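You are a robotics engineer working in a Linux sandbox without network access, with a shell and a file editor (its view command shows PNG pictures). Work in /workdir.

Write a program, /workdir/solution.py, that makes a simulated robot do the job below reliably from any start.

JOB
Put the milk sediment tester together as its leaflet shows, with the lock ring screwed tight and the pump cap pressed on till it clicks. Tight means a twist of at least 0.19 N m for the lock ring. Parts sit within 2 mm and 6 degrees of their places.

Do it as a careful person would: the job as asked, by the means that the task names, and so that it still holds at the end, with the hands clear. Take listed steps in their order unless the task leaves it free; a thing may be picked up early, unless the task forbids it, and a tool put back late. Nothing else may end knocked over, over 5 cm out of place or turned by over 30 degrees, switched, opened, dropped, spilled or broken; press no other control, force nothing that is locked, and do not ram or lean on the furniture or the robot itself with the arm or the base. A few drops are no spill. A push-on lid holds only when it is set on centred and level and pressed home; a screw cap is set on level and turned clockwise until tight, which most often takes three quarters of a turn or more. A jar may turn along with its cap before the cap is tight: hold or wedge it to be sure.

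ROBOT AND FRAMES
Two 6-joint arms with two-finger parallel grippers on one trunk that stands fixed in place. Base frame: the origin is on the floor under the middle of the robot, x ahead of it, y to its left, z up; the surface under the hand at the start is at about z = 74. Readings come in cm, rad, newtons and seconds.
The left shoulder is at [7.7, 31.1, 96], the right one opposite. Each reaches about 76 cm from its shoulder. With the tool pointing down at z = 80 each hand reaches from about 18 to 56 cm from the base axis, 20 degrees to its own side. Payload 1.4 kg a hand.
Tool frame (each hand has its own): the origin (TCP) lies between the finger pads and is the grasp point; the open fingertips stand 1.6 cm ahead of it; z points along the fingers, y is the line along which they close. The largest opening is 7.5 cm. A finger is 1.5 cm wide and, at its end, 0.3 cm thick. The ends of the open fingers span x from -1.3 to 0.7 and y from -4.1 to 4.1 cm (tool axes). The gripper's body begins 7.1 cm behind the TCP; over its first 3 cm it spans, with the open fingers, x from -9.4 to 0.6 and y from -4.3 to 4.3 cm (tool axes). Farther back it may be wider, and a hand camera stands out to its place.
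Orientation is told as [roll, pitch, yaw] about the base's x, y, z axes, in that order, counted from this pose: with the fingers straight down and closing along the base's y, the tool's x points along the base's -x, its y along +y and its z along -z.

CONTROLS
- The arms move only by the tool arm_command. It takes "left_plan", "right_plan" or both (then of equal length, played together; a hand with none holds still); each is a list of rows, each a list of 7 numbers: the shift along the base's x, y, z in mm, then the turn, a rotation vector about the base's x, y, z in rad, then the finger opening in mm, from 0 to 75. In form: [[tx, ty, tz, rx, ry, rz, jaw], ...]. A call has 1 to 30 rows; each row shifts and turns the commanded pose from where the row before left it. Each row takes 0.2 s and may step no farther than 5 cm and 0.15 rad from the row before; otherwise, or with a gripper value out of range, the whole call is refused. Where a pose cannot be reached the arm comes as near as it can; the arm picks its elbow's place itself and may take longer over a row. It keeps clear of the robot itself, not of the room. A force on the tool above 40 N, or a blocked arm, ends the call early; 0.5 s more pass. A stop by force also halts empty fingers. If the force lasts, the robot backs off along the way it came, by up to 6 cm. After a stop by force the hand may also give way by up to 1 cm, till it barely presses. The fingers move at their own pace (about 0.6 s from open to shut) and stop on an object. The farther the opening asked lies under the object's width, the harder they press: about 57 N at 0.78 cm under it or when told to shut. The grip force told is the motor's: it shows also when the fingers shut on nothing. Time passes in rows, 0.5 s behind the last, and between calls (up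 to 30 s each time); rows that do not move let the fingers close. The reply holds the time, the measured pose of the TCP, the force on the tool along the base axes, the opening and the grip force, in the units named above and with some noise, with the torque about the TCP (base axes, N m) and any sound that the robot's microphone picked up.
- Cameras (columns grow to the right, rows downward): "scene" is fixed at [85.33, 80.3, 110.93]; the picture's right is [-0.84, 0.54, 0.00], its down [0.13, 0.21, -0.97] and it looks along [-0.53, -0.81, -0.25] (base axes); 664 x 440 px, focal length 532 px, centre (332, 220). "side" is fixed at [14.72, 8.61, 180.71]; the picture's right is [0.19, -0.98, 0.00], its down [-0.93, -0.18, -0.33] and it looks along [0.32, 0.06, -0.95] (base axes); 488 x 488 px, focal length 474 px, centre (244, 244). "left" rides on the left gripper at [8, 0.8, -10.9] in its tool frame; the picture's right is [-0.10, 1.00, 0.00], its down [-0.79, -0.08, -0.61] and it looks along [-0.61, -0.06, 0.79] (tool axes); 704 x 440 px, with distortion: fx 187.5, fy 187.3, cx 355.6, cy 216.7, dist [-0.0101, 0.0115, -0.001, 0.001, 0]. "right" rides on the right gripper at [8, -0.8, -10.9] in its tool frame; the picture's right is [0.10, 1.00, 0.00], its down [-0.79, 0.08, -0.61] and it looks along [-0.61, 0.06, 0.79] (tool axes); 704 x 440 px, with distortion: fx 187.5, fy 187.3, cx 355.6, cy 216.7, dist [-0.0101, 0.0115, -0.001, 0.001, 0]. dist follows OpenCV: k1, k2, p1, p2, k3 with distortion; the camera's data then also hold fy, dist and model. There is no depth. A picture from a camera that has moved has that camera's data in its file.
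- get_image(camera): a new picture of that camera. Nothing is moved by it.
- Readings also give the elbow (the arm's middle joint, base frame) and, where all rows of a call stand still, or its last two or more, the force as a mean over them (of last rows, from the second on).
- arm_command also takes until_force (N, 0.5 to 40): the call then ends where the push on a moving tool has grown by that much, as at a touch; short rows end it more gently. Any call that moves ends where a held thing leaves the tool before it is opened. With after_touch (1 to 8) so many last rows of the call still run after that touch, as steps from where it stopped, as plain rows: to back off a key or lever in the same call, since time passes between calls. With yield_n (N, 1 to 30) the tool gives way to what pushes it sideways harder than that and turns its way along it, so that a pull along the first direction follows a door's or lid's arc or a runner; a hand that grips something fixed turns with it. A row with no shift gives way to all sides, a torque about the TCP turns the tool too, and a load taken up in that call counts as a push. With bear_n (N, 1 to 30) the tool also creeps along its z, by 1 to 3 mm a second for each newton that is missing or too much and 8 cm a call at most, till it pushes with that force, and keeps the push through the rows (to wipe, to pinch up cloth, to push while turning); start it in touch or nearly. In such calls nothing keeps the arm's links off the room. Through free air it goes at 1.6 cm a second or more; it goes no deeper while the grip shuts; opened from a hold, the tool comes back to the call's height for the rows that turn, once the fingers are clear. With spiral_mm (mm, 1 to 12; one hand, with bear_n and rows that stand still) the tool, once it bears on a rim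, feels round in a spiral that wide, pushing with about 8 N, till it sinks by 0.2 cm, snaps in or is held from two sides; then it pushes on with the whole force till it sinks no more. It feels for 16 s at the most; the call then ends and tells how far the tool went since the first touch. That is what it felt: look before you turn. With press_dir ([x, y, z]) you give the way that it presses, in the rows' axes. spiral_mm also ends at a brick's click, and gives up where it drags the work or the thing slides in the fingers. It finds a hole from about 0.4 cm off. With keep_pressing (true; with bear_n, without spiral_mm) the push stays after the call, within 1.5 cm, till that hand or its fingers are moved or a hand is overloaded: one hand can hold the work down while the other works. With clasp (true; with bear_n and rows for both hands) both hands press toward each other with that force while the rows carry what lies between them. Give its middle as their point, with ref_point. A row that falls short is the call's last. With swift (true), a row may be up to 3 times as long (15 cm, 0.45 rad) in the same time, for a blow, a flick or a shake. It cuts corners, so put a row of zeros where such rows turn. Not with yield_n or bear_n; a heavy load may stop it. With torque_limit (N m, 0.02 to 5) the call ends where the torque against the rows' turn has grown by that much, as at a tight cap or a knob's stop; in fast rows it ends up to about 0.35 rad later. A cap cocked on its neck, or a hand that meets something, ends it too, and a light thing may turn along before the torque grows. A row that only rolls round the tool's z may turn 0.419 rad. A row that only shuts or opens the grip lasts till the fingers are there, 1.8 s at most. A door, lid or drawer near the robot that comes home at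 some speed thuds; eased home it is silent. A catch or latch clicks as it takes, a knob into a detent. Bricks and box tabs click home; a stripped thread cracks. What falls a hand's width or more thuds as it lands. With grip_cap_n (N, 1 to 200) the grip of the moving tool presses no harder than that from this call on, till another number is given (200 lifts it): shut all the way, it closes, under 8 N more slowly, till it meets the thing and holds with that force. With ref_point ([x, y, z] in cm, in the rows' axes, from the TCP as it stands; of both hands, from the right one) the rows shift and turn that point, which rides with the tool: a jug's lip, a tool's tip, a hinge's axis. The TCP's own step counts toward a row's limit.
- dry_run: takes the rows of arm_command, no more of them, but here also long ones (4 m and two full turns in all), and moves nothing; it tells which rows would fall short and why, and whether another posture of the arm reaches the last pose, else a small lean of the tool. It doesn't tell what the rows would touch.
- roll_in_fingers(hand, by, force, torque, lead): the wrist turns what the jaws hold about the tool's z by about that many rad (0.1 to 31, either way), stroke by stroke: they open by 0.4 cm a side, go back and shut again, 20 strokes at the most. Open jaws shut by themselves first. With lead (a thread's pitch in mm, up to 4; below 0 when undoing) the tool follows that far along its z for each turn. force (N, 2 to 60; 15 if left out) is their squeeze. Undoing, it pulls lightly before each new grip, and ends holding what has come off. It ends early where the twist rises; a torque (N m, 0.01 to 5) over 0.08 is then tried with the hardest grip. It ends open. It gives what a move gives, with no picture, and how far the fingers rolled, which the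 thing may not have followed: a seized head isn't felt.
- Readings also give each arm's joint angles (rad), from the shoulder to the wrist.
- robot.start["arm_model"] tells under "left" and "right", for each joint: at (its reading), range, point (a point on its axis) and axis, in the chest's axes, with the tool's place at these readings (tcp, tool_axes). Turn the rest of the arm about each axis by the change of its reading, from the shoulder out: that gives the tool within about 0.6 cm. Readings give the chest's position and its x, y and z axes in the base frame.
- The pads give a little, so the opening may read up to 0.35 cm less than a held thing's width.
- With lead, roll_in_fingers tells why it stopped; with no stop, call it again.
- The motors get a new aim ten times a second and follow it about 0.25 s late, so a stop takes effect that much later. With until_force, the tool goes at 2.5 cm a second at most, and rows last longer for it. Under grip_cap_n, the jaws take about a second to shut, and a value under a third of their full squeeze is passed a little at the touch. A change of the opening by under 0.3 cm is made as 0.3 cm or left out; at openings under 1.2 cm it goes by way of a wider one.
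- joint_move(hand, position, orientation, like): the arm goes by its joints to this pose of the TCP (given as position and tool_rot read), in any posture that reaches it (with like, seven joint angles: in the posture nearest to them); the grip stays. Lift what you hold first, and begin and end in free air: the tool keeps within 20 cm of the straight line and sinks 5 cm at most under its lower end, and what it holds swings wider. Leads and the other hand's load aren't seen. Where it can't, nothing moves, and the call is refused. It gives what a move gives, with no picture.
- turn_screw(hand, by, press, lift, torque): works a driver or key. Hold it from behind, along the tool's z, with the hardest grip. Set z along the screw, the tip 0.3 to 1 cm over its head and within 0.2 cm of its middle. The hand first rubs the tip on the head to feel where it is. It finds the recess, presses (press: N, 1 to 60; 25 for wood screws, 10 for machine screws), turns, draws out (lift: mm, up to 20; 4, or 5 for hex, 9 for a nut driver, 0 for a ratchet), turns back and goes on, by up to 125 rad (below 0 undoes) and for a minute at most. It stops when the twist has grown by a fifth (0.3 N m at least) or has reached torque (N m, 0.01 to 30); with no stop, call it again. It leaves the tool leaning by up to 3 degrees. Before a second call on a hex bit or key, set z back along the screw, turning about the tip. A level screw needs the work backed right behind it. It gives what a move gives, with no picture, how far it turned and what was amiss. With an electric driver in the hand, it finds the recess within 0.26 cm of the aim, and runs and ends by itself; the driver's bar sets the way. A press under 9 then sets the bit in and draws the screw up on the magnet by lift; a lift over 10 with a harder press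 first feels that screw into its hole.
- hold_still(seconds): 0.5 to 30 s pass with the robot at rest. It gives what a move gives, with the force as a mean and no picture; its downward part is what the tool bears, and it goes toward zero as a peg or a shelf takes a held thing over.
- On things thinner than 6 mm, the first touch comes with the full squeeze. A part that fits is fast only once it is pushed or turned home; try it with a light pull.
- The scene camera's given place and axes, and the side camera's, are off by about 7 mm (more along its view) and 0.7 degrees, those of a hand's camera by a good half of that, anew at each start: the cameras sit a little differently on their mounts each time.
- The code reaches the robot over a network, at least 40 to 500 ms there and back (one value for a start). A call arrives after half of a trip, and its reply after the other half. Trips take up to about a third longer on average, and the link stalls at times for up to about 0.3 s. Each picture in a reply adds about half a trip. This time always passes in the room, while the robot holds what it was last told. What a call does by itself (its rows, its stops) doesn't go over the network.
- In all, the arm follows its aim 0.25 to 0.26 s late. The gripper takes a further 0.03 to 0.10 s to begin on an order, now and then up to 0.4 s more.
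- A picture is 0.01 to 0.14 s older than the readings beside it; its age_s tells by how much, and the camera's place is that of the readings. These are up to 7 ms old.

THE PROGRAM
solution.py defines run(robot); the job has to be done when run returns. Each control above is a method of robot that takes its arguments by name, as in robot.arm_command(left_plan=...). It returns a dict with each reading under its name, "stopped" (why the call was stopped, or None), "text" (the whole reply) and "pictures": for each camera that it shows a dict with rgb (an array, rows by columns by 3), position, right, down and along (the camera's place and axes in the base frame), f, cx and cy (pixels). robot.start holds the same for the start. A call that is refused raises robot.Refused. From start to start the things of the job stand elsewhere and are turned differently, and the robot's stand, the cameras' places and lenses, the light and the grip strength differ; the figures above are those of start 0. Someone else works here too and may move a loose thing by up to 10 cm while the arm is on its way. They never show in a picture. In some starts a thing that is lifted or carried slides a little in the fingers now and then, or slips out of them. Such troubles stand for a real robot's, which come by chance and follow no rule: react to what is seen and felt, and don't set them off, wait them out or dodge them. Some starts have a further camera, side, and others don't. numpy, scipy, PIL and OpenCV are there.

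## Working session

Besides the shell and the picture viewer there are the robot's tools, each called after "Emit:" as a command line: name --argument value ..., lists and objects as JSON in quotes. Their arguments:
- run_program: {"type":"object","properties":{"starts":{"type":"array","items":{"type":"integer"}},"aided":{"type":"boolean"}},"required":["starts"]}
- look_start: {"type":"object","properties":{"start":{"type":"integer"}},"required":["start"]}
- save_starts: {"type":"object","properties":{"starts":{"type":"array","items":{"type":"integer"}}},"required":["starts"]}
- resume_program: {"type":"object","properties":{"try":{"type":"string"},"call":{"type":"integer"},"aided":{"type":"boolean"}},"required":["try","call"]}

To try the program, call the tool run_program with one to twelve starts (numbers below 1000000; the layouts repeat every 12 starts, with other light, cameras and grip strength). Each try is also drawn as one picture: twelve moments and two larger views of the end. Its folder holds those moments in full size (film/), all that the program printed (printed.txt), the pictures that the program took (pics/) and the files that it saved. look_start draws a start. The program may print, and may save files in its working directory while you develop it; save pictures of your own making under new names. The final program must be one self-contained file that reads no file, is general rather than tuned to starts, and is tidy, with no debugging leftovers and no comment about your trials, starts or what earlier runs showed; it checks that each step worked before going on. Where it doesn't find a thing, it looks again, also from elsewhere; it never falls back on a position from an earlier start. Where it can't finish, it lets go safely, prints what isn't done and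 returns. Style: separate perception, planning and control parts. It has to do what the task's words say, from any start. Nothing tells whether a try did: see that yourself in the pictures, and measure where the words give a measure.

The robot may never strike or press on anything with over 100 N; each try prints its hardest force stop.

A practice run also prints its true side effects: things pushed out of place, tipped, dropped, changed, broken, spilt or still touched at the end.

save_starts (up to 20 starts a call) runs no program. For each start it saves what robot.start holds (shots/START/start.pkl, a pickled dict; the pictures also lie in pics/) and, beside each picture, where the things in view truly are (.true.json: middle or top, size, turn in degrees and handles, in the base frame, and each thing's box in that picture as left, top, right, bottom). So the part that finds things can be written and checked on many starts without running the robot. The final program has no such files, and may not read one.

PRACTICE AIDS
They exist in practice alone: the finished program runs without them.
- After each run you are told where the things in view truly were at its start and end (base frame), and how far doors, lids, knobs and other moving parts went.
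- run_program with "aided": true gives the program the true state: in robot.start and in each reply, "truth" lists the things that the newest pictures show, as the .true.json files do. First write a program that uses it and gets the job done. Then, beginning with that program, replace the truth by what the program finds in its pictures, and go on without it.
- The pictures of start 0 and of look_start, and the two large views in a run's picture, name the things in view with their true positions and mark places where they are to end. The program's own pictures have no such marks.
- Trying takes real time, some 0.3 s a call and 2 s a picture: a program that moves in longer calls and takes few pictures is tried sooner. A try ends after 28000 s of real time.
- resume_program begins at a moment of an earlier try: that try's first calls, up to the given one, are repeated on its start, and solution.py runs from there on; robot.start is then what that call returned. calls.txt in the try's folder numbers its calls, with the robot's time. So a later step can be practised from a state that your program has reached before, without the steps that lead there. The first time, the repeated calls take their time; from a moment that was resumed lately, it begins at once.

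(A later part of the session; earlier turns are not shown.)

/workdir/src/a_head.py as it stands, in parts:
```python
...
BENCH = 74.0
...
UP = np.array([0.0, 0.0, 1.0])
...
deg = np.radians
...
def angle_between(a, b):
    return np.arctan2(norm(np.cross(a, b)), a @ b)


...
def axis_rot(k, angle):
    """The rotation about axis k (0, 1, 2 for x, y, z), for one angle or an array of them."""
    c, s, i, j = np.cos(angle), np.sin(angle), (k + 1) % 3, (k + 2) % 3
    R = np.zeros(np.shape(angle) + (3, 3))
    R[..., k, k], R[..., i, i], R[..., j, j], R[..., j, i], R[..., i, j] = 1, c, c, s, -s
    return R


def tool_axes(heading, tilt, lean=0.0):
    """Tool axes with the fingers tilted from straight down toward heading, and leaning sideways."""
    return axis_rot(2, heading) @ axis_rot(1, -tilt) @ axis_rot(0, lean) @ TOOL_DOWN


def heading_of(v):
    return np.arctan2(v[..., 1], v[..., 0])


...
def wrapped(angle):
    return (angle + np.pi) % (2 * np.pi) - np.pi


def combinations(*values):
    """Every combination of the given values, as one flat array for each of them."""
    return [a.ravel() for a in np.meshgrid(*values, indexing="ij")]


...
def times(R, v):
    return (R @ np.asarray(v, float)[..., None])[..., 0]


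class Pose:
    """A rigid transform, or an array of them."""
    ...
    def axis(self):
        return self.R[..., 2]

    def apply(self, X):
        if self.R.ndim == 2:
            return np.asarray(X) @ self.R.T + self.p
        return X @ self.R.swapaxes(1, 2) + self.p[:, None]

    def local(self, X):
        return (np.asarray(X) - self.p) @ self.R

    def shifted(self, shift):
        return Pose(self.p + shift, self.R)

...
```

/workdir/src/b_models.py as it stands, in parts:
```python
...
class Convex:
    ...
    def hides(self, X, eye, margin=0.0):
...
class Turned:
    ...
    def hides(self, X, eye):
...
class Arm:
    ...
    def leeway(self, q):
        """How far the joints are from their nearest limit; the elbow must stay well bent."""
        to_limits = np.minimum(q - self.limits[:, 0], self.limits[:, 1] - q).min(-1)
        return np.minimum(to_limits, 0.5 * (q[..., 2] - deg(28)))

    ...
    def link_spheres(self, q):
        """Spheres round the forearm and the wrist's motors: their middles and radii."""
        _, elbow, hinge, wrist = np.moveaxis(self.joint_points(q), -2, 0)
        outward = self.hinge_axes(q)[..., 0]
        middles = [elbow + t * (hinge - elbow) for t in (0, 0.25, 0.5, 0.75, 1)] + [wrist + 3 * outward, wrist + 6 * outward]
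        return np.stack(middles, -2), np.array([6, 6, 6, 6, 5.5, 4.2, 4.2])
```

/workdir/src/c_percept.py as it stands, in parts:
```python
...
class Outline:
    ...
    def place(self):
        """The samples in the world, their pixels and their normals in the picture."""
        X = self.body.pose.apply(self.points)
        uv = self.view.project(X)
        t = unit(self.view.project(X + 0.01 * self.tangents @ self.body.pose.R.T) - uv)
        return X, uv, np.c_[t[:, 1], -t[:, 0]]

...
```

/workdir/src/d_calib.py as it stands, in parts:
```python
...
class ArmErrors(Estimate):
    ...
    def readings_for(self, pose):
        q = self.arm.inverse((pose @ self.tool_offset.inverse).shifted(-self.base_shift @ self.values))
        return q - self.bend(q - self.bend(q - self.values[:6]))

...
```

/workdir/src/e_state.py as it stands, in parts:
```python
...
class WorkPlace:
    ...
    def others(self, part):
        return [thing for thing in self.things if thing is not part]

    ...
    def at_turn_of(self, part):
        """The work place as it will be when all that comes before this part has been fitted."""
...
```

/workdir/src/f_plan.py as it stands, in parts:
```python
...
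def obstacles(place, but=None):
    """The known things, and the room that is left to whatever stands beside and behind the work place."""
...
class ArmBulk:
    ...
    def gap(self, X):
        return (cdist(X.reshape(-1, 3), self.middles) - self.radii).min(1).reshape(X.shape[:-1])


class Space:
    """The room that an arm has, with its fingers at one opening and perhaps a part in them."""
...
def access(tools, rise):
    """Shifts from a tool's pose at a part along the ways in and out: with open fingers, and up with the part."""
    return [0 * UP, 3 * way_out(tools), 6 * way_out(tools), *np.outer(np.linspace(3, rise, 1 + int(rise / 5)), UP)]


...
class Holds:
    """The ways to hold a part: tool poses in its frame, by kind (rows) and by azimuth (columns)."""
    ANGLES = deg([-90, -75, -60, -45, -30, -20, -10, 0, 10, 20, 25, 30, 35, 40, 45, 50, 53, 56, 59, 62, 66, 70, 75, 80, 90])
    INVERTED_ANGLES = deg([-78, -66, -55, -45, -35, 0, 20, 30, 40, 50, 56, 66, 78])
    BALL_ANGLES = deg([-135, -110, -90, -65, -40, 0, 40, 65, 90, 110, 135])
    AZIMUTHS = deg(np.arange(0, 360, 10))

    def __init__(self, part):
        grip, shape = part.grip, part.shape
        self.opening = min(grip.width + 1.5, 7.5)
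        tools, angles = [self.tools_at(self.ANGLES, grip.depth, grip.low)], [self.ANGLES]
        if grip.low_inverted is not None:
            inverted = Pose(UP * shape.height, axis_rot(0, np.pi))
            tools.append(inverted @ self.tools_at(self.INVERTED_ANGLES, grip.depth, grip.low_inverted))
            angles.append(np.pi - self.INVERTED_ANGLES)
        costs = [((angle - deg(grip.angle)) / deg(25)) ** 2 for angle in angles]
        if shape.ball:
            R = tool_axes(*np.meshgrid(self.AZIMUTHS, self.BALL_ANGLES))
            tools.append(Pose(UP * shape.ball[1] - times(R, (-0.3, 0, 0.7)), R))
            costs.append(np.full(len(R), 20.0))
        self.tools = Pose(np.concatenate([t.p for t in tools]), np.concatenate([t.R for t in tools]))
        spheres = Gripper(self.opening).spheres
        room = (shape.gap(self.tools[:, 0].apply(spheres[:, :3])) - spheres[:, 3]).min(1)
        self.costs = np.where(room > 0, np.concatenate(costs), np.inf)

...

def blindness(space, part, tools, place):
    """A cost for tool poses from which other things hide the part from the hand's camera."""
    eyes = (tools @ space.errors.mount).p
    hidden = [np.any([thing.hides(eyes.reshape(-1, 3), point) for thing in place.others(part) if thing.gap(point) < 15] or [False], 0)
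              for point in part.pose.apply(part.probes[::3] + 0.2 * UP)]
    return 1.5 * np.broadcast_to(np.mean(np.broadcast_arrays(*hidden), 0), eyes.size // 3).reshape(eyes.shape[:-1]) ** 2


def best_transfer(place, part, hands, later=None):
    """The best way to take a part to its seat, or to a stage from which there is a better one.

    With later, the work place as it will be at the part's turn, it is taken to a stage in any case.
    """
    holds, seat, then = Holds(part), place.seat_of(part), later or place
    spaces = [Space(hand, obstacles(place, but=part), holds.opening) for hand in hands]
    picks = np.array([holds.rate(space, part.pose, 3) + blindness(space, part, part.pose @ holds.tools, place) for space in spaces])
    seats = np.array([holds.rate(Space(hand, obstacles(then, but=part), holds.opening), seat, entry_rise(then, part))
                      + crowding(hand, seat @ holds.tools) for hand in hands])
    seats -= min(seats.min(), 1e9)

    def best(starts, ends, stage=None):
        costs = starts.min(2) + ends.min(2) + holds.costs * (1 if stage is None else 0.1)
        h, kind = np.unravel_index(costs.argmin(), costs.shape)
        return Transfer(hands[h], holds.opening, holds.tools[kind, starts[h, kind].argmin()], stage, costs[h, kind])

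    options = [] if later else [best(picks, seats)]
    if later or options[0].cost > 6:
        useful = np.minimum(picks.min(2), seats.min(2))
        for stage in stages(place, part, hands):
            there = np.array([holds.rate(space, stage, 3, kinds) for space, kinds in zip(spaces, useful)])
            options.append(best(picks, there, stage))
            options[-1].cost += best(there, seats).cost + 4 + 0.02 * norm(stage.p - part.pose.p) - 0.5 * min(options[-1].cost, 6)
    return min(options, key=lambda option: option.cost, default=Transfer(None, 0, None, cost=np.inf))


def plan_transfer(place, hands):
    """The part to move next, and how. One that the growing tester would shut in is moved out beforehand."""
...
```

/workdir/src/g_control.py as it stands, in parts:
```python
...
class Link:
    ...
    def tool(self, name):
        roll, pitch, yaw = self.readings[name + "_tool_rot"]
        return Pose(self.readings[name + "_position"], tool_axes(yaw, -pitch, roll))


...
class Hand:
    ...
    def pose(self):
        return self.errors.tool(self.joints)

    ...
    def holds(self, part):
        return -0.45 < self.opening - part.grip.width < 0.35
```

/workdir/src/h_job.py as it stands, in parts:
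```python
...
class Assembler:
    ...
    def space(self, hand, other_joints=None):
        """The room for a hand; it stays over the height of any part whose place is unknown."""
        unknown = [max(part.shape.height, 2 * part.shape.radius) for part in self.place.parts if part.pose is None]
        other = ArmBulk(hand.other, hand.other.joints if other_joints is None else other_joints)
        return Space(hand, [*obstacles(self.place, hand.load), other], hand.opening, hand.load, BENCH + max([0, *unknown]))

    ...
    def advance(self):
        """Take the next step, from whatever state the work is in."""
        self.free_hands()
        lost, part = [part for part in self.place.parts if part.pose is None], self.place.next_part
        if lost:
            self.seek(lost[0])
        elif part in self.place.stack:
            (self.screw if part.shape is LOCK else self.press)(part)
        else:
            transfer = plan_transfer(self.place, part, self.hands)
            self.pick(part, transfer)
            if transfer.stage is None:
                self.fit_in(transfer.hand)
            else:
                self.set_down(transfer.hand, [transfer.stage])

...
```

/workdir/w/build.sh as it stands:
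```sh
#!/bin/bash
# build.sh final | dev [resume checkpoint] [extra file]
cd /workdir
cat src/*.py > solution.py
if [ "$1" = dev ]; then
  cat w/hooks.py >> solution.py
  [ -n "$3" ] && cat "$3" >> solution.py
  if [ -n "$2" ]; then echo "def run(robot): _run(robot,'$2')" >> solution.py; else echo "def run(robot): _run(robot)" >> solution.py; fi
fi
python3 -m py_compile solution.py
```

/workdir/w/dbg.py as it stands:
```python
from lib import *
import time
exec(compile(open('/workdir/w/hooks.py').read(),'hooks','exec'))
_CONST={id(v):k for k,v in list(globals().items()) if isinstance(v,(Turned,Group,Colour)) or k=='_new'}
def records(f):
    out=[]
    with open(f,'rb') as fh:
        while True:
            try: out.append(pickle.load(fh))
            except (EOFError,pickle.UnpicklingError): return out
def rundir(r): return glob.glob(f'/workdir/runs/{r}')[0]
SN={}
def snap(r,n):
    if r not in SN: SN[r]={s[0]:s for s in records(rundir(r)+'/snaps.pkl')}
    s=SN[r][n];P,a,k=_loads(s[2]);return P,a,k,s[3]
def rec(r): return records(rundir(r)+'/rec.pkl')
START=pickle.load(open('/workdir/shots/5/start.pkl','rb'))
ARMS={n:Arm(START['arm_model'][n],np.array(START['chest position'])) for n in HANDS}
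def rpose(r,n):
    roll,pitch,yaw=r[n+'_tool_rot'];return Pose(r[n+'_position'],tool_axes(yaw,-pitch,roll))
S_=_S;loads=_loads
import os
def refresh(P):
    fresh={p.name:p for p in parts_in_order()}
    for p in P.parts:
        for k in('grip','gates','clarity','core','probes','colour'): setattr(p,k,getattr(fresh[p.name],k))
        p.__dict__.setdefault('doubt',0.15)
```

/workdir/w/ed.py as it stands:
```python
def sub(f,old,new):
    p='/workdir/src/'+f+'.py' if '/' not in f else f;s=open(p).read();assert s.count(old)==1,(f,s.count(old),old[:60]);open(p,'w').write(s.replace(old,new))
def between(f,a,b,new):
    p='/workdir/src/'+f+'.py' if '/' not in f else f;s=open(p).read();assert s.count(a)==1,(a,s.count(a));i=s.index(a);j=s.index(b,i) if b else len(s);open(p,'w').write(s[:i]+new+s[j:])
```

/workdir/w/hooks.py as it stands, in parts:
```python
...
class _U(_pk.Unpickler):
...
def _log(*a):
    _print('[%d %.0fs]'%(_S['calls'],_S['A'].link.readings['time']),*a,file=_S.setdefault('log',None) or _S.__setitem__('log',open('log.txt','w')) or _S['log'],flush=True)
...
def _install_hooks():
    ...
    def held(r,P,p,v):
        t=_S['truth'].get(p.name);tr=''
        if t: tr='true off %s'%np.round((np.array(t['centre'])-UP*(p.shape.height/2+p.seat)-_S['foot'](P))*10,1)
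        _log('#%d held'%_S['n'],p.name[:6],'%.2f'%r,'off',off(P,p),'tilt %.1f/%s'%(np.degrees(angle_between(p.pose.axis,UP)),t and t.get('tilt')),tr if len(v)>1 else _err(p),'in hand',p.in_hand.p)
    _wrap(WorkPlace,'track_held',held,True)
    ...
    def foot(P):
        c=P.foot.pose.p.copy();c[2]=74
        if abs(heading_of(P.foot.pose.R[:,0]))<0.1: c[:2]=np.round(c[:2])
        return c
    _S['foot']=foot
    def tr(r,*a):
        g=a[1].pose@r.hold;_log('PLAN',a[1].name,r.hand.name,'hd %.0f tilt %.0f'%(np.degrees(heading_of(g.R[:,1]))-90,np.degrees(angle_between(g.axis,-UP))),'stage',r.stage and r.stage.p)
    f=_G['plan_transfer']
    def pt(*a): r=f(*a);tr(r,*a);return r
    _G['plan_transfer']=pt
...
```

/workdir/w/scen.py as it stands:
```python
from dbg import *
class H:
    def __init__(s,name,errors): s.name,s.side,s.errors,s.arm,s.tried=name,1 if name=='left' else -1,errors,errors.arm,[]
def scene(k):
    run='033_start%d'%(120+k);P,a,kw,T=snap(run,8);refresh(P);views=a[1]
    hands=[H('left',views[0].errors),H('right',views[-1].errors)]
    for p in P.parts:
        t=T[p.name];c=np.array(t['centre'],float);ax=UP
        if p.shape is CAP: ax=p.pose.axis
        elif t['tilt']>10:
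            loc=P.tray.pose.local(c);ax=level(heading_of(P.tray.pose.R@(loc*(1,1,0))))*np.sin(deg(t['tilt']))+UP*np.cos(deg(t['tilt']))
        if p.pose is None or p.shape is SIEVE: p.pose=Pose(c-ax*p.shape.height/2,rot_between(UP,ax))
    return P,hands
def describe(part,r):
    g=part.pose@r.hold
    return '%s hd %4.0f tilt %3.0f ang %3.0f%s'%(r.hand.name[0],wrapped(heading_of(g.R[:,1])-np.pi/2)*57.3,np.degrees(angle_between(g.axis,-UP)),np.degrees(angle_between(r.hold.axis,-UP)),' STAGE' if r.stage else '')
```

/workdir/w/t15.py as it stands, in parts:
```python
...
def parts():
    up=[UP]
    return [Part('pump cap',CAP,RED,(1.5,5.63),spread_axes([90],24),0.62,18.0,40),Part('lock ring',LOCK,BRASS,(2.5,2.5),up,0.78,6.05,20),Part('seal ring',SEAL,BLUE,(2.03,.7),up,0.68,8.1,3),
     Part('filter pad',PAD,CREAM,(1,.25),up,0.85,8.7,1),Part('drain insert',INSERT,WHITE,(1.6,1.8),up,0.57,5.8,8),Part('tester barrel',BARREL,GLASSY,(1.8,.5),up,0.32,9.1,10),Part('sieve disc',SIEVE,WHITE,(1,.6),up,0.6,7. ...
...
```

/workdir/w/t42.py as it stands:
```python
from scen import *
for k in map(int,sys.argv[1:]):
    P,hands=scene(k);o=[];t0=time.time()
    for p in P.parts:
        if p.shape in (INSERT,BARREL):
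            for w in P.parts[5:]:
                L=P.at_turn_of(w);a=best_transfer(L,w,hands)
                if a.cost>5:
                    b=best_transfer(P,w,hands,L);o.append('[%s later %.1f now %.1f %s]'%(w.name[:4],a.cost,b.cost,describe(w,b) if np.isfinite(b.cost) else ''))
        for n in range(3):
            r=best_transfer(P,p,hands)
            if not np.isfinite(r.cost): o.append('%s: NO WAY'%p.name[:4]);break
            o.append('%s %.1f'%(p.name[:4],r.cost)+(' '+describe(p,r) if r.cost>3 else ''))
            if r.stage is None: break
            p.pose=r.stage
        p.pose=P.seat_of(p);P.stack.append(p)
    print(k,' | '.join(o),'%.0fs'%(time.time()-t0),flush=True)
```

```bash
cd /workdir/w; cat > e2.py <<'EOF'
from ed import *
sub('h_job','''            transfer = plan_transfer(self.place, part, self.hands)
''','''            part, transfer = plan_transfer(self.place, self.hands)
''')
sub('/workdir/w/hooks.py','''    def tr(r,*a):
        g=a[1].pose@r.hold;_log('PLAN',a[1].name,r.hand.name,''','''    def tr(part,r):
        g=part.pose@r.hold;_log('PLAN',part.name,'cost %.1f'%r.cost,r.hand.name,''')
sub('/workdir/w/hooks.py','def pt(*a): r=f(*a);tr(r,*a);return r','def pt(*a): r=f(*a);tr(*r);return r')
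sub('/workdir/w/hooks.py',"'in hand',p.in_hand.p)","'in hand',p.in_hand and p.in_hand.p)")
between('f_plan','def blindness(','def best_transfer','''def blindness(space, part, tools, place):
    """A cost for tool poses from which other things hide the part from the hand's camera."""
    eyes = (tools @ space.errors.mount).p
    points = part.pose.apply(part.probes[::3] + 0.2 * UP)
    hidden = np.zeros((len(points), *eyes.shape[:-1]), bool)
    for (k, point), thing in itertools.product(enumerate(points), place.others(part)):
        if thing.gap(point) < 15:
            hidden[k] |= thing.hides(eyes.reshape(-1, 3), point).reshape(eyes.shape[:-1])
    return 1.5 * hidden.mean(0) ** 2


''')
EOF
python3 e2.py; ./build.sh dev; export OMP_NUM_THREADS=1 OPENBLAS_NUM_THREADS=1; cat lib.py; python3 t42.py 4 1; cat t43.py t44.py
```

```text
import glob,pickle,sys
sys.path.insert(0,'/workdir/w')
for _f in sorted(glob.glob('/workdir/src/*.py')): exec(compile(open(_f).read(),_f,'exec'))
from mont import mont
np.set_printoptions(precision=2,suppress=True,linewidth=200)
def zoomv(v,c,half,outlines=(),out=480,gam=0.75,found=False):
    "virtual upright pinhole view centred on c"
    c=np.array(c,float);z=c-v.pose.p;dist=norm(z);z=z/dist;x=unit(np.cross(z,UP));V=np.array([x,np.cross(z,x),z]).T
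    f=out/2/(half/dist);g=(np.arange(out)-out/2)/f
    D=np.stack([*np.meshgrid(g,g),np.ones((out,out))],-1)@V.T
    uv=v.project(v.pose.p+D*10).astype(np.float32)
    im=cv2.remap(v.rgb[:,:,::-1].copy(),uv,None,cv2.INTER_CUBIC);im=(255*(im/255.)**gam).astype(np.uint8)
    for o in outlines:
        if o.view is not v or not len(o.points): continue
        P=(o.place()[0]-v.pose.p)@V
        for a in P[:,:2]/P[:,2:]*f+out/2: cv2.circle(im,tuple(np.round(a*4).clip(-1e5,1e5).astype(int).tolist()),4,(0,0,255),-1,cv2.LINE_AA,2)
    return im
def overlay(v,outlines,k=1.4):
    im=cv2.resize(v.rgb[:,:,::-1],None,fx=k,fy=k,interpolation=cv2.INTER_CUBIC)
    for o in outlines:
        if o.view is v and len(o.points):
            for a in (o.place()[1]+.5)*k-.5: cv2.circle(im,tuple(np.round(a*4).astype(int).tolist()),3,(0,0,255),-1,cv2.LINE_AA,2)
    return im[::-1,::-1].copy()
def labelstats(outs,names):
    "per edge label: least-squares offset outward (dr) and up (dz), in mm"
    acc={}
    for o in outs:
        X,uv,n=o.place();m=o.misses();P=o.points.copy();sh=o.body.shape
        if isinstance(sh,Group): P=P-np.array([sh.members[int(l//100)][1] for l in o.label])
        rad=P*[1,1,0];t=o.tangents
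        rad=unit(rad-(rad*t).sum(1,keepdims=True)*t)
        rad[o.label%100==60]=unit(P-UP*(sh.ball[1] if getattr(sh,'ball',None) else 0))[o.label%100==60]
        A=np.stack([((o.view.project(X+0.01*d@o.body.pose.R.T)-uv)*n).sum(1)/0.01 for d in (rad,np.tile(UP,(len(P),1)))],1)
        w=o.trust/(1+(m/0.7)**2)**2
        for l in np.unique(o.label):
            k=o.label==l;acc.setdefault((names.get(id(sh),'?'),int(l)),[]).append(np.c_[A[k],m[k],w[k],o.trust[k]/o.weight[k]])
    for key,a in sorted(acc.items()):
        a=np.vstack(a);A=a[:,:2]*np.sqrt(a[:,3:4]);x=np.linalg.solve(A.T@A+np.eye(2)*100,A.T@(a[:,2]*np.sqrt(a[:,3])))
        r=a[:,2]-a[:,:2]@x
        print(key,len(a),'dr,dz mm',x*10,'mad px %.2f'%np.median(np.abs(r)),'trust %.2f'%a[:,4].mean())
NAMES={id(v):k for k,v in list(globals().items()) if isinstance(v,(Turned,Group))}
4 [pump later 10.2 now 9.3 r hd  -10 tilt  31 ang 110 STAGE] | drai 0.2 | siev 0.0 | seal 0.0 | filt 0.0 | [pump later 10.2 now 10.1 l hd  -11 tilt  51 ang 135 STAGE] | test 0.0 | lock 2.0 | pump 10.2 l hd  -11 tilt  51 ang 135 STAGE | pump 0.5 16s
1 [pump later 5.8 now 6.0 r hd  -38 tilt  24 ang  65 STAGE] | drai 0.1 | siev 0.4 | seal 0.4 | filt 0.0 | [pump later 5.8 now 6.0 r hd  -38 tilt  24 ang  65 STAGE] | test 0.0 | lock 2.0 | pump 5.8 r hd  -38 tilt   7 ang  90 STAGE | pump 0.4 16s
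from scen import *
A=loads(pickle.load(open('/workdir/runs/032_start4/ck_700.pkl','rb'))[0]);P=A.place;refresh(P)
Q,hands=scene(4)
for W,hs in ((P,A.hands),(Q.at_turn_of(Q.parts[6]),hands),(Q,hands)):
    L=W.foot.pose.inverse@W.leaflet.pose;print('leaflet',L.p,L.R[:,0],W.leaflet.shape.half)
    cap=W.parts[6];print(cap.pose.p,cap.pose.axis);holds=Holds(cap)
    for h in hs:
        sp=Space(h,obstacles(W,but=cap),holds.opening);c=holds.rate(sp,cap.pose,3)
        print(h.name,[(int(i),int(j),round(c[i,j],1)) for i,j in zip(*np.nonzero(np.isfinite(c)))][:12])
print(len(Holds.ANGLES),len(Holds.INVERTED_ANGLES),holds.costs[38:])
for k in range(12):
    Q,_=scene(k);L=Q.foot.pose.inverse@Q.leaflet.pose;print(k,L.p,L.R[:,0],Q.leaflet.shape.half)
from dbg import *
R={r[0]:r for r in rec('032_start1')}
for n,c0,c1 in ((58,342,348),(60,355,367),(62,375,381),(64,389,399),(66,408,419),(68,426,433)):
    P,a,k,T=snap('032_start1',n);refresh(P);part,views=a[:2];P.track(*a,**k);v=views[0]
    e=v.errors;tips=np.array([(x,y,1.6) for x in(.6,-.6) for y in(-2.5,2.5)])
    bias=v.tool.apply(tips)[:,2].min()-e.tool(v.joints).apply(tips)[:,2].min()
    o=[]
    for c in range(c0+1,c1+1):
        r=R[c];q=e.arm.inverse(rpose(r[3],'right'))
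        o.append('%.2f(%+.1f|%.0f)'%(e.tool(q).apply(tips)[:,2].min()+bias-part.pose.p[2],sum(x[2] for x in r[2].get('right_plan',[]))/10,r[3]['right_wrist_force'][2]))
    print(n,*o)
```

```bash
cd /workdir/w; export OMP_NUM_THREADS=1 OPENBLAS_NUM_THREADS=1; python3 t43.py; cat > t45.py <<'EOF'
from scen import *
for k in range(12):
    P,h=scene(k)
    print(k,'foot',P.foot.pose.p[:2],'hd %.0f'%np.degrees(heading_of(P.foot.pose.R[:,0])),*['%s %s'%(p.name[:4],np.round(P.foot.pose.local(p.middle),0).astype(int)) for p in P.parts],'capaxis %.0f'%np.degrees(heading_of(P.foot.pose.R.T@P.parts[6].pose.axis)))
EOF
python3 t45.py; ls ../shots/4/pics
```

```text
leaflet [ 23.23 -12.25  -2.87] [ 0.87 -0.02 -0.5 ] [ 4.   33.02 16.  ]
[58.6  -6.07 76.34] [ 0.98 -0.18  0.02]
left []
right []
leaflet [ 23.15 -12.09  -2.87] [ 0.87 -0.02 -0.5 ] [ 4.   32.66 16.  ]
[58.56 -6.16 76.38] [ 0.98 -0.18  0.01]
left [(48, 32, np.float64(6.1))]
right []
leaflet [ 23.15 -12.09  -2.87] [ 0.87 -0.02 -0.5 ] [ 4.   32.66 16.  ]
[58.56 -6.16 76.38] [ 0.98 -0.18  0.01]
left [(48, 32, np.float64(6.1))]
right [(47, 1, np.float64(5.6))]
25 13 [20. 20. 20. 20. 20. 20. 20. 20. 20. 20. 20.]
0 [19.56  5.99 -2.87] [ 0.87 -0.02 -0.5 ] [ 4.   22.29 16.  ]
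1 [23.89  6.53 -2.87] [ 0.85  0.16 -0.5 ] [ 4.   22.14 16.  ]
2 [17.11 -6.66 -2.87] [ 0.86  0.05 -0.5 ] [ 4.   22.48 16.  ]
3 [21.86 -3.51 -2.87] [ 0.85 -0.18 -0.5 ] [ 4.   22.14 16.  ]
4 [ 23.15 -12.09  -2.87] [ 0.87 -0.02 -0.5 ] [ 4.   32.66 16.  ]
5 [ 20.16 -13.14  -2.87] [ 0.86  0.11 -0.5 ] [ 4.   28.41 16.  ]
6 [19.22 -5.24 -2.87] [ 0.87 -0.   -0.5 ] [ 4.   22.22 16.  ]
7 [21.34 -6.05 -2.87] [ 0.86  0.11 -0.5 ] [ 4.   22.27 16.  ]
8 [12.65 -7.63 -2.87] [ 0.87 -0.02 -0.5 ] [ 4.   22.24 16.  ]
9 [23.35  4.07 -2.87] [ 0.85  0.18 -0.5 ] [ 4.   22.13 16.  ]
10 [23.16 -7.82 -2.87] [ 0.86 -0.09 -0.5 ] [ 4.   22.23 16.  ]
11 [23.01 -2.22 -2.87] [ 0.86 -0.07 -0.5 ] [ 4.   22.19 16.  ]
0 foot [50.74 -1.55] hd -45 drai [-9 21  1] siev [-2 14  3] seal [-9 -2  1] filt [-8 14  2] test [ -8 -15   5] lock [ 11 -28   2] pump [  9 -10   2] capaxis 56
1 foot [ 51.98 -10.  ] hd 0 drai [7 8 1] siev [-4 14  2] seal [ 1 31  1] filt [-8 13  2] test [ -3 -29   5] lock [-13  -6   2] pump [  0 -18   3] capaxis 142
2 foot [51.89 -4.92] hd -0 drai [-12  25   1] siev [ 0 14  2] seal [  7 -10   1] filt [-9 14  2] test [-12 -30   5] lock [ -3 -23   2] pump [-10  -8   3] capaxis 53
3 foot [56.7  -4.78] hd -0 drai [ -4 -14   1] siev [-2 13  3] seal [-2 25  1] filt [-8 14  2] test [-14  -8   5] lock [-14 -28   2] pump [  5 -19   2] capaxis 49
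4 foot [52.   -9.98] hd 0 drai [-4 28  1] siev [-2 14  3] seal [-11   4   1] filt [-9 14  2] test [-8 -6  5] lock [ -2 -26   2] pump [11  3  2] capaxis -10
5 foot [51.91 -9.95] hd 0 drai [ 9 -3  1] siev [-1 14  3] seal [ 2 24  1] filt [-9 14  2] test [  3 -25   5] lock [-12  -5   2] pump [ -7 -18   2] capaxis -82
6 foot [ 47.   -14.94] hd -0 drai [ 5 29  1] siev [-2 14  3] seal [9 1 1] filt [-9 14  2] test [-11  -6   5] lock [-15   2   2] pump [ -2 -16   2] capaxis 117
7 foot [51.94 -9.92] hd -0 drai [ 2 29  1] siev [-1 14  3] seal [-11   3   1] filt [-9 14  2] test [-16  -8   5] lock [10  6  2] pump [  0 -21   2] capaxis -179
8 foot [56.71 -5.03] hd -0 drai [-11  20   1] siev [ 1 14  2] seal [-3 20  1] filt [-9 14  2] test [-9  0  5] lock [-11  -9   2] pump [-11 -26   2] capaxis -49
9 foot [51.84 -0.08] hd -0 drai [-15  -2   1] siev [-3 14  3] seal [10 -6  1] filt [-9 14  2] test [  1 -10   5] lock [ -9 -12   2] pump [ -3 -22   2] capaxis 76
10 foot [51.85 -0.04] hd -0 drai [-19   7   1] siev [-4 14  2] seal [-9 32  1] filt [-9 14  2] test [11 14  5] lock [  4 -24   2] pump [-13 -19   3] capaxis 110
11 foot [51.94 -9.95] hd -0 drai [-8 -4  1] siev [-4 14  2] seal [-6 26  1] filt [-9 14  2] test [-19  -7   5] lock [12 10  2] pump [ 9 -5  2] capaxis 87
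000_left.json
000_left.png
000_left.true.json
000_right.json
000_right.png
000_right.true.json
000_scene.json
000_scene.png
000_scene.true.json
000_side.json
000_side.png
000_side.true.json
```

View /workdir/shots/4/pics/000_scene.png

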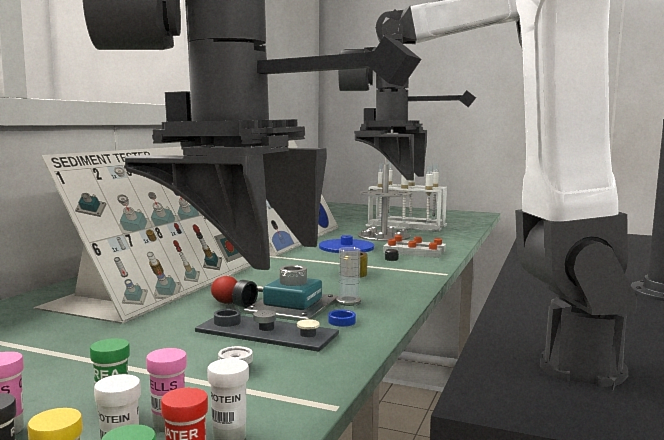

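```bash
cd /workdir/w; cat > e2.py <<'EOF'
from ed import *
sub('f_plan','''    BALL_ANGLES = deg([-135, -110, -90, -65, -40, 0, 40, 65, 90, 110, 135])
''','''    BALL_ANGLES = deg([-135, -110, -90, -65, -40, 0, 40, 65, 90, 105, 120, 135])
    BALL_SKEWS = deg([0, 22, -22, 42, -42])  # of the line along which the fingers close, out of square with the axis
''')
sub('f_plan','''            R = tool_axes(*np.meshgrid(self.AZIMUTHS, self.BALL_ANGLES))
            tools.append(Pose(UP * shape.ball[1] - times(R, (-0.3, 0, 0.7)), R))
            costs.append(np.full(len(R), 20.0))
''','''            skews, slants = combinations(self.BALL_SKEWS, self.BALL_ANGLES)
            R = axis_rot(2, self.AZIMUTHS) @ (axis_rot(0, skews) @ tool_axes(0, slants))[:, None]
            tools.append(Pose(UP * shape.ball[1] - times(R, (-0.3, 0, 0.7)), R))
            costs.append(20 + 10 * np.abs(skews))
''')
EOF
python3 e2.py; export OMP_NUM_THREADS=1 OPENBLAS_NUM_THREADS=1; python3 t43.py | head -14; python3 t42.py 4 1 7 11
```

```text
leaflet [ 23.23 -12.25  -2.87] [ 0.87 -0.02 -0.5 ] [ 4.   33.02 16.  ]
[58.6  -6.07 76.34] [ 0.98 -0.18  0.02]
left []
right [(95, 4, np.float64(4.2))]
leaflet [ 23.15 -12.09  -2.87] [ 0.87 -0.02 -0.5 ] [ 4.   32.66 16.  ]
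[58.56 -6.16 76.38] [ 0.98 -0.18  0.01]
left [(49, 32, np.float64(6.1))]
right [(95, 2, np.float64(3.9))]
leaflet [ 23.15 -12.09  -2.87] [ 0.87 -0.02 -0.5 ] [ 4.   32.66 16.  ]
[58.56 -6.16 76.38] [ 0.98 -0.18  0.01]
left [(49, 32, np.float64(6.1))]
right [(48, 0, np.float64(3.9)), (95, 2, np.float64(3.9))]
25 13 [20.   20.   20.   20.   20.   20.   20.   20.   20.   20.   20.   20.     inf   inf   inf 23.84 23.84 23.84 23.84 23.84 23.84 23.84 23.84   inf   inf   inf   inf 23.84 23.84 23.84 23.84 23.84 23.84
 23.84 23.84   inf   inf   inf   inf   inf 27.33 27.33 27.33 27.33 27.33 27.33   inf   inf   inf   inf   inf   inf 27.33 27.33 27.33 27.33 27.33 27.33   inf   inf]
4 [pump later 8.4 now 7.7 r hd  -10 tilt  33 ang 120 STAGE] | drai 0.2 | siev 0.0 | seal 0.0 | filt 0.0 | [pump later 8.4 now 8.4 r hd   37 tilt  45 ang 101 STAGE] | test 0.0 | lock 2.0 | pump 8.4 r hd   37 tilt  45 ang 101 STAGE | pump 0.3 28s
1 [pump later 5.8 now 6.0 r hd  -38 tilt  24 ang  65 STAGE] | drai 0.1 | siev 0.4 | seal 0.4 | filt 0.0 | [pump later 5.8 now 6.0 r hd  -38 tilt  24 ang  65 STAGE] | test 0.0 | lock 2.0 | pump 5.8 r hd  -38 tilt   7 ang  90 STAGE | pump 0.4 29s
7 [pump later 5.8 now 5.8 r hd    1 tilt   2 ang  90 STAGE] | drai 0.2 | siev 0.0 | seal 0.0 | filt 0.0 | [pump later 5.8 now 5.8 r hd    1 tilt   2 ang  90 STAGE] | test 0.0 | lock 2.5 | pump 5.8 r hd    1 tilt   2 ang  90 STAGE | pump 0.4 29s
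11 [pump later 5.6 now 5.5 r hd  -94 tilt  29 ang 114 STAGE] | drai 0.1 | siev 2.2 | seal 0.1 | filt 0.0 | [pump later 5.6 now 5.5 r hd  -94 tilt  29 ang 114 STAGE] | test 0.1 | lock 1.6 | pump 5.6 r hd  -94 tilt  29 ang 114 STAGE | pump 0.5 29s
```

```bash
cd /workdir/w; cat > t46.py <<'EOF'
from scen import *
Q,hands=scene(4)
for W in (Q.at_turn_of(Q.parts[4]),):
    cap=W.parts[6];holds=Holds(cap);obs=obstacles(W,but=cap)
    names=['trunk','spout','leaflet']+['beside']*5+['foot','tray']+[p.name for p in W.parts if p is not cap]
    for h in hands:
        sp=Space(h,obs,holds.opening)
        T=cap.pose@holds.tools;ok=np.isfinite(holds.costs)
        idx=np.argwhere(ok[:,None]&np.ones((1,36),bool));T=Pose(T.p[ok].reshape(-1,3),T.R[ok].reshape(-1,3,3))
        q=np.array([h.errors.readings_for(T.shifted(s)) for s in access(T,3)])
        lee=h.arm.leeway(q).min(0);good=(lee>deg(3))&(T.apply(sp.spheres[:,:3])[...,2].min(1)>BENCH-.15)
        print(h.name,good.sum(),'reachable')
        rows=[]
        for i in np.flatnonzero(good):
            worst=(9,)
            for st in q:
                links,radii=h.arm.link_spheres(st[i:i+1]+h.errors.values[:6])
                X=np.concatenate([h.errors.tool(st[i:i+1]).apply(sp.spheres[:,:3]),links],1)[0];r=np.r_[sp.spheres[:,3],radii]
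                for nm,b in zip(names,obs):
                    g=b.gap(X)-r;k=g.argmin();worst=min(worst,(g[k],nm,k))
                g=X[:,2]-BENCH-r;worst=min(worst,(g.min(),'bench',g.argmin()))
            k=worst[2]
            rows.append((worst[0],worst[1],sp.spheres[k].round(1) if k<len(sp.spheres) else 'link%d'%(k-len(sp.spheres)),idx[i],'hd %.0f tilt %.0f yz %.2f lee %.0f'%(wrapped(heading_of(T.R[i][:,1])-np.pi/2)*57.3,np.degrees(angle_between(T.axis[i],-UP)),T.R[i][2,1],np.degrees(lee[i]))))
        for r in sorted(rows,key=first,reverse=True)[:14]: print('  %.2f'%r[0],*r[1:])
EOF
python3 t46.py
```

```text
left 15 reachable
  -0.14 bench [0.5 3.3 1.5 0.2] [49 32] hd -11 tilt 51 yz -0.45 lee 11
  -0.25 spout [ 0.5 -3.3  1.5  0.2] [28 22] hd -11 tilt 51 yz -0.45 lee 22
  -0.27 spout [ 0.5 -3.3  1.5  0.2] [27 22] hd -11 tilt 44 yz -0.45 lee 13
  -0.31 foot [  8.7   0.  -11.8   2.5] [49 33] hd -11 tilt 48 yz -0.28 lee 6
  -0.48 spout [ 0.5 -3.3  1.5  0.2] [27 21] hd -11 tilt 39 yz -0.28 lee 8
  -0.50 seal ring [-0.6 -4.4 -5.6  1.7] [28 21] hd -11 tilt 48 yz -0.28 lee 19
  -0.51 seal ring [-0.6 -4.4 -5.6  1.7] [29 22] hd -11 tilt 60 yz -0.45 lee 27
  -1.23 drain insert [-0.6 -4.4 -5.6  1.7] [29 21] hd -11 tilt 57 yz -0.28 lee 25
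  -1.51 seal ring [-0.9 -3.  -8.3  2.2] [28 20] hd -10 tilt 46 yz -0.11 lee 15
  -1.83 seal ring [-0.9 -3.  -8.3  2.2] [29 20] hd -10 tilt 56 yz -0.11 lee 23
  -2.35 seal ring [-0.6 -4.4 -5.6  1.7] [29 19] hd -10 tilt 56 yz 0.06 lee 20
  -2.53 seal ring [-0.9 -3.  -8.3  2.2] [28 19] hd -10 tilt 46 yz 0.06 lee 10
  -2.64 drain insert [-0.9 -3.  -8.3  2.2] [29 17] hd -10 tilt 59 yz 0.40 lee 11
  -2.90 seal ring [-2.6 -3.  -8.3  2.2] [29 18] hd -10 tilt 57 yz 0.23 lee 16
right 38 reachable
  -0.01 bench [ 0.5 -3.3  1.5  0.2] [95  2] hd 37 tilt 45 yz 0.40 lee 5
  -0.25 spout [ 0.5 -3.3  1.5  0.2] [28 22] hd -11 tilt 51 yz -0.45 lee 6
  -0.29 bench [ 0.5 -3.3  1.5  0.2] [95  3] hd 41 tilt 55 yz 0.50 lee 12
  -0.31 foot [  8.7   0.  -11.8   2.5] [49 33] hd -11 tilt 48 yz -0.28 lee 4
  -0.46 seal ring [  5.8   0.  -12.    1.5] [48  0] hd -10 tilt 33 yz 0.23 lee 10
  -0.50 seal ring [-0.6 -4.4 -5.6  1.7] [28 21] hd -11 tilt 48 yz -0.28 lee 14
  -0.51 seal ring [-0.6 -4.4 -5.6  1.7] [29 22] hd -11 tilt 60 yz -0.45 lee 19
  -0.54 spout [-0.6 -3.3  1.5  0.2] [27 20] hd -10 tilt 36 yz -0.11 lee 11
  -0.57 seal ring [  8.7   0.  -11.8   2.5] [71  2] hd 16 tilt 42 yz 0.51 lee 5
  -0.66 spout [-1.  -3.3  1.   0.2] [26 19] hd -10 tilt 25 yz 0.06 lee 5
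  -0.70 foot [  8.7   0.  -11.8   2.5] [49 34] hd -10 tilt 46 yz -0.11 lee 13
  -0.71 spout [ 0.1 -3.7 -1.9  0.8] [60  1] hd -34 tilt 30 yz 0.38 lee 10
  -0.90 spout [-0.8 -3.4  0.   0.4] [26 17] hd -10 tilt 34 yz 0.40 lee 20
  -0.92 spout [ 0.3 -3.4 -0.7  0.5] [25 16] hd -10 tilt 36 yz 0.55 lee 13
```

```bash
cd /workdir/w; cat > e2.py <<'EOF'
from ed import *
sub('f_plan','''    BALL_ANGLES = deg([-135, -110, -90, -65, -40, 0, 40, 65, 90, 105, 120, 135])
    BALL_SKEWS = deg([0, 22, -22, 42, -42]) ''','''    BALL_ANGLES = deg([-135, -110, -90, -65, -40, 0, 25, 45, 60, 75, 90, 100, 110, 120, 130, 138])
    BALL_SKEWS = deg([0, 12, -12, 24, -24, 36, -36, 48, -48]) ''')
sub('f_plan','times(R, (-0.3, 0, 0.7))','times(R, (-0.1, 0, 0.9))')
EOF
python3 e2.py; export OMP_NUM_THREADS=1 OPENBLAS_NUM_THREADS=1; python3 t43.py | head -12; python3 t46.py | grep -A12 right; python3 t42.py 4
```

```text
leaflet [ 23.23 -12.25  -2.87] [ 0.87 -0.02 -0.5 ] [ 4.   33.02 16.  ]
[58.6  -6.07 76.34] [ 0.98 -0.18  0.02]
left [(52, 34, np.float64(3.3)), (53, 34, np.float64(5.4)), (68, 34, np.float64(2.3)), (69, 0, np.float64(4.3)), (69, 35, np.float64(2.9))]
right [(52, 0, np.float64(3.6)), (67, 2, np.float64(4.9)), (68, 1, np.float64(4.7)), (69, 0, np.float64(4.6)), (146, 3, np.float64(4.3)), (146, 4, np.float64(5.3))]
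leaflet [ 23.15 -12.09  -2.87] [ 0.87 -0.02 -0.5 ] [ 4.   32.66 16.  ]
[58.56 -6.16 76.38] [ 0.98 -0.18  0.01]
left [(52, 32, np.float64(3.2)), (53, 32, np.float64(5.4)), (68, 32, np.float64(2.2)), (69, 33, np.float64(2.8)), (69, 34, np.float64(4.1))]
right [(52, 34, np.float64(3.5)), (67, 0, np.float64(4.7)), (69, 34, np.float64(4.6)), (146, 1, np.float64(4.2)), (146, 2, np.float64(4.7)), (177, 4, np.float64(7.8))]
leaflet [ 23.15 -12.09  -2.87] [ 0.87 -0.02 -0.5 ] [ 4.   32.66 16.  ]
[58.56 -6.16 76.38] [ 0.98 -0.18  0.01]
left [(52, 32, np.float64(3.2)), (53, 32, np.float64(5.4)), (68, 32, np.float64(3.9)), (69, 33, np.float64(2.8)), (69, 34, np.float64(4.1))]
right [(50, 2, np.float64(5.1)), (51, 0, np.float64(2.8)), (52, 34, np.float64(3.5)), (67, 0, np.float64(4.7)), (69, 34, np.float64(4.6)), (82, 1, np.float64(4.4)), (146, 1, np.float64(2.1)), (146, 2, np.float64(4.7)), (177, 4, np.float64(7.8))]
right 95 reachable
  0.51 bench [ 0.5 -3.3  1.5  0.2] [146   1] hd 28 tilt 39 yz 0.31 lee 6
  0.22 foot [  8.7   0.  -11.8   2.5] [52 34] hd -10 tilt 41 yz -0.11 lee 6
  0.01 foot [  8.7   0.  -11.8   2.5] [146   2] hd 31 tilt 48 yz 0.44 lee 13
  -0.01 spout [ 0.3 -3.4 -0.7  0.5] [67  0] hd -22 tilt 31 yz 0.23 lee 5
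  -0.02 spout [ 0.3 -3.4 -0.7  0.5] [69 34] hd -22 tilt 50 yz -0.11 lee 8
  -0.13 bench [  8.7   0.  -11.8   2.5] [177   4] hd 52 tilt 61 yz 0.53 lee 10
  -0.16 spout [ 0.3 -3.4 -0.7  0.5] [68 35] hd -22 tilt 40 yz 0.06 lee 8
  -0.17 bench [ 0.5 -3.3  1.5  0.2] [146   3] hd 35 tilt 57 yz 0.55 lee 18
  -0.19 foot [  8.7   0.  -11.8   2.5] [52 35] hd -10 tilt 41 yz 0.06 lee 14
  -0.25 spout [ 0.5 -3.3  1.5  0.2] [28 22] hd -11 tilt 51 yz -0.45 lee 6
  -0.26 spout [ 0.1 -3.7 -1.9  0.8] [68  0] hd -22 tilt 40 yz 0.23 lee 16
  -0.27 spout [ 0.3 -3.4 -0.7  0.5] [69 35] hd -22 tilt 48 yz 0.06 lee 15
4 [pump later 7.1 now 7.1 r hd   28 tilt  39 ang 106 STAGE] | drai 0.2 | siev 0.0 | seal 0.0 | filt 0.0 | [pump later 7.1 now 7.1 r hd   28 tilt  39 ang 106 STAGE] | test 0.0 | lock 2.0 | pump 7.1 l hd  -24 tilt  52 ang 129 STAGE | pump 0.3 52s
```

```bash
cd /workdir; cat w/x_slide.py w/x_tip.py; sed -n '/checkpoint seal/,$p' runs/032_start6/log.txt | cut -c1-170 | head -50; cat runs/034_start6/log.txt | cut -c1-200
```

```text
def _exp(self):
    part=self.place.next_part;t=plan_transfer(self.place,part,self.hands);h=t.hand
    self.take_hold(part,t,6)
    def show(tag):
        h.picture();T=_S['truth'][part.name]
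        _both(tag,'ring',self.place.foot.pose.local(T['centre']),T['tilt'],'tool',self.place.foot.pose.local(h.pose.p),'F',h.reading('wrist_force'),'open',h.opening)
    show('gripped')
    for k in range(9):
        st=h.command([np.r_[self.place.foot.pose.R[:,0]*0.25,0,0,0]]*2+[STILL]*2);show('slide %d %s'%(k,st and st[:70]))
        if st: break
    raise _Done()
Assembler.assemble=_exp
def _exp(self):
    P=self.place;pt=P.foot.pose.apply((8.5,0,0.6));n=0
    for h in self.hands[::-1]:
        self.park(h.other)
        for els,ds in (([14,20],[11,13,16]),([22,28],[10,12,15])):
            try:
                q=plan_viewpoint(self.space(h),h.view(h.first_shot[0]),pt+lattice(.5,.5),P.things,ds,els,0.0)
            except Failure as f: _both(h.name,f);continue
            self.travel(h,q);v=self.look(h);P.locate([v]);_both(h.name,P.foot.pose.local(v.pose.p))
            x,z=np.meshgrid(np.arange(5,12,1/70),np.arange(3.8,-1.2,-1/70))
            im=v.sample(v.project(P.foot.pose.apply(np.stack([x,0*x,z],-1).reshape(-1,3)))).reshape(*x.shape,3).clip(0,255).astype(np.uint8).copy()
            for X in range(5,12):
                for Z in range(-1,4): cv2.circle(im,(int((X-5)*70),int((3.8-Z)*70)),2,(255,0,0),-1)
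            cv2.imwrite('tip%d.png'%n,im[:,:,::-1]);n+=1
    raise _Done()
Assembler.assemble=_exp
[244 433s] ==== checkpoint seal
[244 433s] PLAN seal ring right hd -17 tilt 20 stage None
[250 450s] #40 track seal ring True 0.85  est-true [ 0.6  0.5 -0.1] tilt 0/0
[253 455s] #41 track seal ring True 0.88  est-true [ 0.4  0.3 -0.1] tilt 0/0
[256 460s] #42 track seal ring True 0.78  est-true [-0.3  0.3 -0.1] tilt 0/0
[258 466s] shut right 4.48
[259 469s] STOP stopped in row 7 (right hand): the held thing left the tool; the commanded pose is now the
[259 469s] seal ring: it slipped out of the fingers
[259 469s] ==== checkpoint seal
[274 510s] #43 search seal ring 2 0.90 [ 55.32 -14.25  73.8 ]  est-true [ 1.4  0.5 -2. ] tilt 2/0
[274 510s] ==== checkpoint seal
[274 510s] PLAN seal ring right hd 16 tilt 23 stage None
[279 520s] #44 track seal ring True 0.86  est-true [1.1 1.1 0. ] tilt 0/0
[283 526s] #45 track seal ring True 0.51  est-true [ 0.1  0.2 -0. ] tilt 0/0
[289 536s] #46 track seal ring False 0.11  est-true [ 0.1  0.2 -0. ] tilt 0/0
[290 539s] seal ring: it is no longer where it was seen
[290 539s] ==== checkpoint seal
[300 570s] #47 search seal ring 2 0.94 [ 55.26 -14.25  74.  ]  est-true [0.7 0.6 0. ] tilt 1/0
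[300 570s] ==== checkpoint seal
[300 570s] PLAN seal ring right hd -11 tilt 25 stage None
[305 580s] #48 track seal ring True 0.93  est-true [ 1.   0.6 -0. ] tilt 0/0
[309 587s] #49 track seal ring False 0.37  est-true [ 1.   0.6 -0. ] tilt 0/0
[310 591s] seal ring: it is no longer where it was seen
[310 591s] ==== checkpoint seal
[320 621s] #50 search seal ring 2 0.91 [ 55.29 -14.2   73.95]  est-true [ 0.9  1.  -0.5] tilt 0/0
[320 621s] ==== checkpoint seal
[320 621s] PLAN seal ring right hd 20 tilt 20 stage None
[325 630s] #51 track seal ring True 0.83  est-true [ 1.1  1.  -0.1] tilt 0/0
[329 637s] #52 track seal ring True 0.70  est-true [ 1.2  2.2 -0. ] tilt 0/0
[334 645s] #53 track seal ring False 0.41  est-true [ 1.2  2.2 -0. ] tilt 0/0
[335 649s] seal ring: it is no longer where it was seen
[335 649s] ==== checkpoint seal
[345 680s] #54 search seal ring 2 0.91 [ 55.28 -14.23  73.98]  est-true [ 0.8  0.8 -0.2] tilt 1/0
[345 680s] ==== checkpoint seal
[345 680s] PLAN seal ring right hd -20 tilt 20 stage None
[350 690s] #55 track seal ring True 0.83  est-true [ 0.7  1.1 -0.1] tilt 0/0
[354 697s] #56 track seal ring True 0.84  est-true [ 0.6  1.  -0.1] tilt 0/0
[358 704s] #57 track seal ring True 0.70  est-true [ 0.6  0.8 -0. ] tilt 0/0
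[360 709s] shut right 4.4
[362 712s] #58 held seal r 0.89 off [ 82.5   0.5 -59.5] tilt 36.0/50  est-true [-2.   1.1  0.7] tilt 36/50 in hand [-0.2  -0.05  1.9 ]
[363 716s] STOP stopped in row 6 (right hand): the held thing left the tool; the commanded pose is now the
[363 716s] seal ring: it slipped out of the fingers
[363 716s] ==== checkpoint seal
[376 751s] #59 held seal r 0.26 off [-4.  -2.6 -1.2] tilt 12.8/0 true off [ 87.   3. -81.] in hand [-0.2  -0.05  1.9 ]
[376 751s] #60 search seal ring 2 0.66 [ 55.76 -14.7   73.97] 
[384 778s] #61 search seal ring 4 0.84 [ 55.78 -14.69  73.88]  est-true [ 0.7  0.3 -1.2] tilt 1/0
[384 778s] ==== checkpoint seal
[384 778s] PLAN seal ring right hd 30 tilt 20 stage None
[389 792s] #62 track seal ring True 0.84  est-true [-0.1  0.4 -0.1] tilt 0/0
[392 797s] #63 track seal ring True 0.80  est-true [ 0.3  1.8 -0.1] tilt 0/0
[244 433s] PLAN seal ring right hd -17 tilt 20 stage None
[250 449s] #1 track seal ring True 0.85  est-true [ 0.3  0.3 -0. ] tilt 0/0
[253 455s] #2 track seal ring True 0.88  est-true [ 0.2  0.6 -0.1] tilt 0/0
[258 463s] #3 track seal ring True 0.89  est-true [-0.1  0.4 -0.1] tilt 0/0
[260 469s] shut right 4.44
[261 469s] gripped ring [8.57 0.59 0.74] 0 tool [8.39 0.78 2.01] F [2.1 0.9 0.2] open 4.44
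[263 472s] slide 0 None ring [8.97 0.69 0.74] 0 tool [8.72 0.87 2.04] F [-3.3 -1.2 -0.4] open 4.44
[265 474s] slide 1 None ring [9.37 0.79 0.74] 0 tool [9.22 0.89 2.04] F [-4.2 -1.6 -0.8] open 4.44
[267 476s] slide 2 None ring [9.47 0.69 0.74] 1 tool [9.33 0.8  2.03] F [-4.6 -1.6  1.1] open 4.44
[269 479s] slide 3 None ring [9.47 0.69 0.74] 1 tool [9.41 0.77 2.06] F [-6.2 -0.8  0.2] open 4.4
[271 482s] slide 4 None ring [9.47 0.69 0.74] 1 tool [9.46 0.75 2.06] F [-6.6 -1.5  1.5] open 4.4
[273 484s] slide 5 None ring [9.57 0.69 0.74] 1 tool [9.49 0.73 2.03] F [-6.2 -0.8  2.1] open 4.4
[275 487s] slide 6 None ring [9.57 0.69 0.74] 1 tool [9.53 0.73 2.03] F [-7.4 -0.4  2.5] open 4.4
[277 489s] slide 7 None ring [9.57 0.69 0.74] 1 tool [9.58 0.73 2.02] F [-8.3 -1.4  2.9] open 4.4
[279 492s] slide 8 None ring [9.57 0.69 0.74] 1 tool [9.63 0.72 2.02] F [-13.6  -2.7   5.9] open 4.4
[279 492s] TRUE off drai [0 0 0] siev [1 1 0] seal [ 96   8 -81] filt [-90 140 -65] test [-107  -62  -91] lock [-148   18  -61] pump [ -17 -158 -197]
[279 492s] END real 27s cpu 3s stack 2
```

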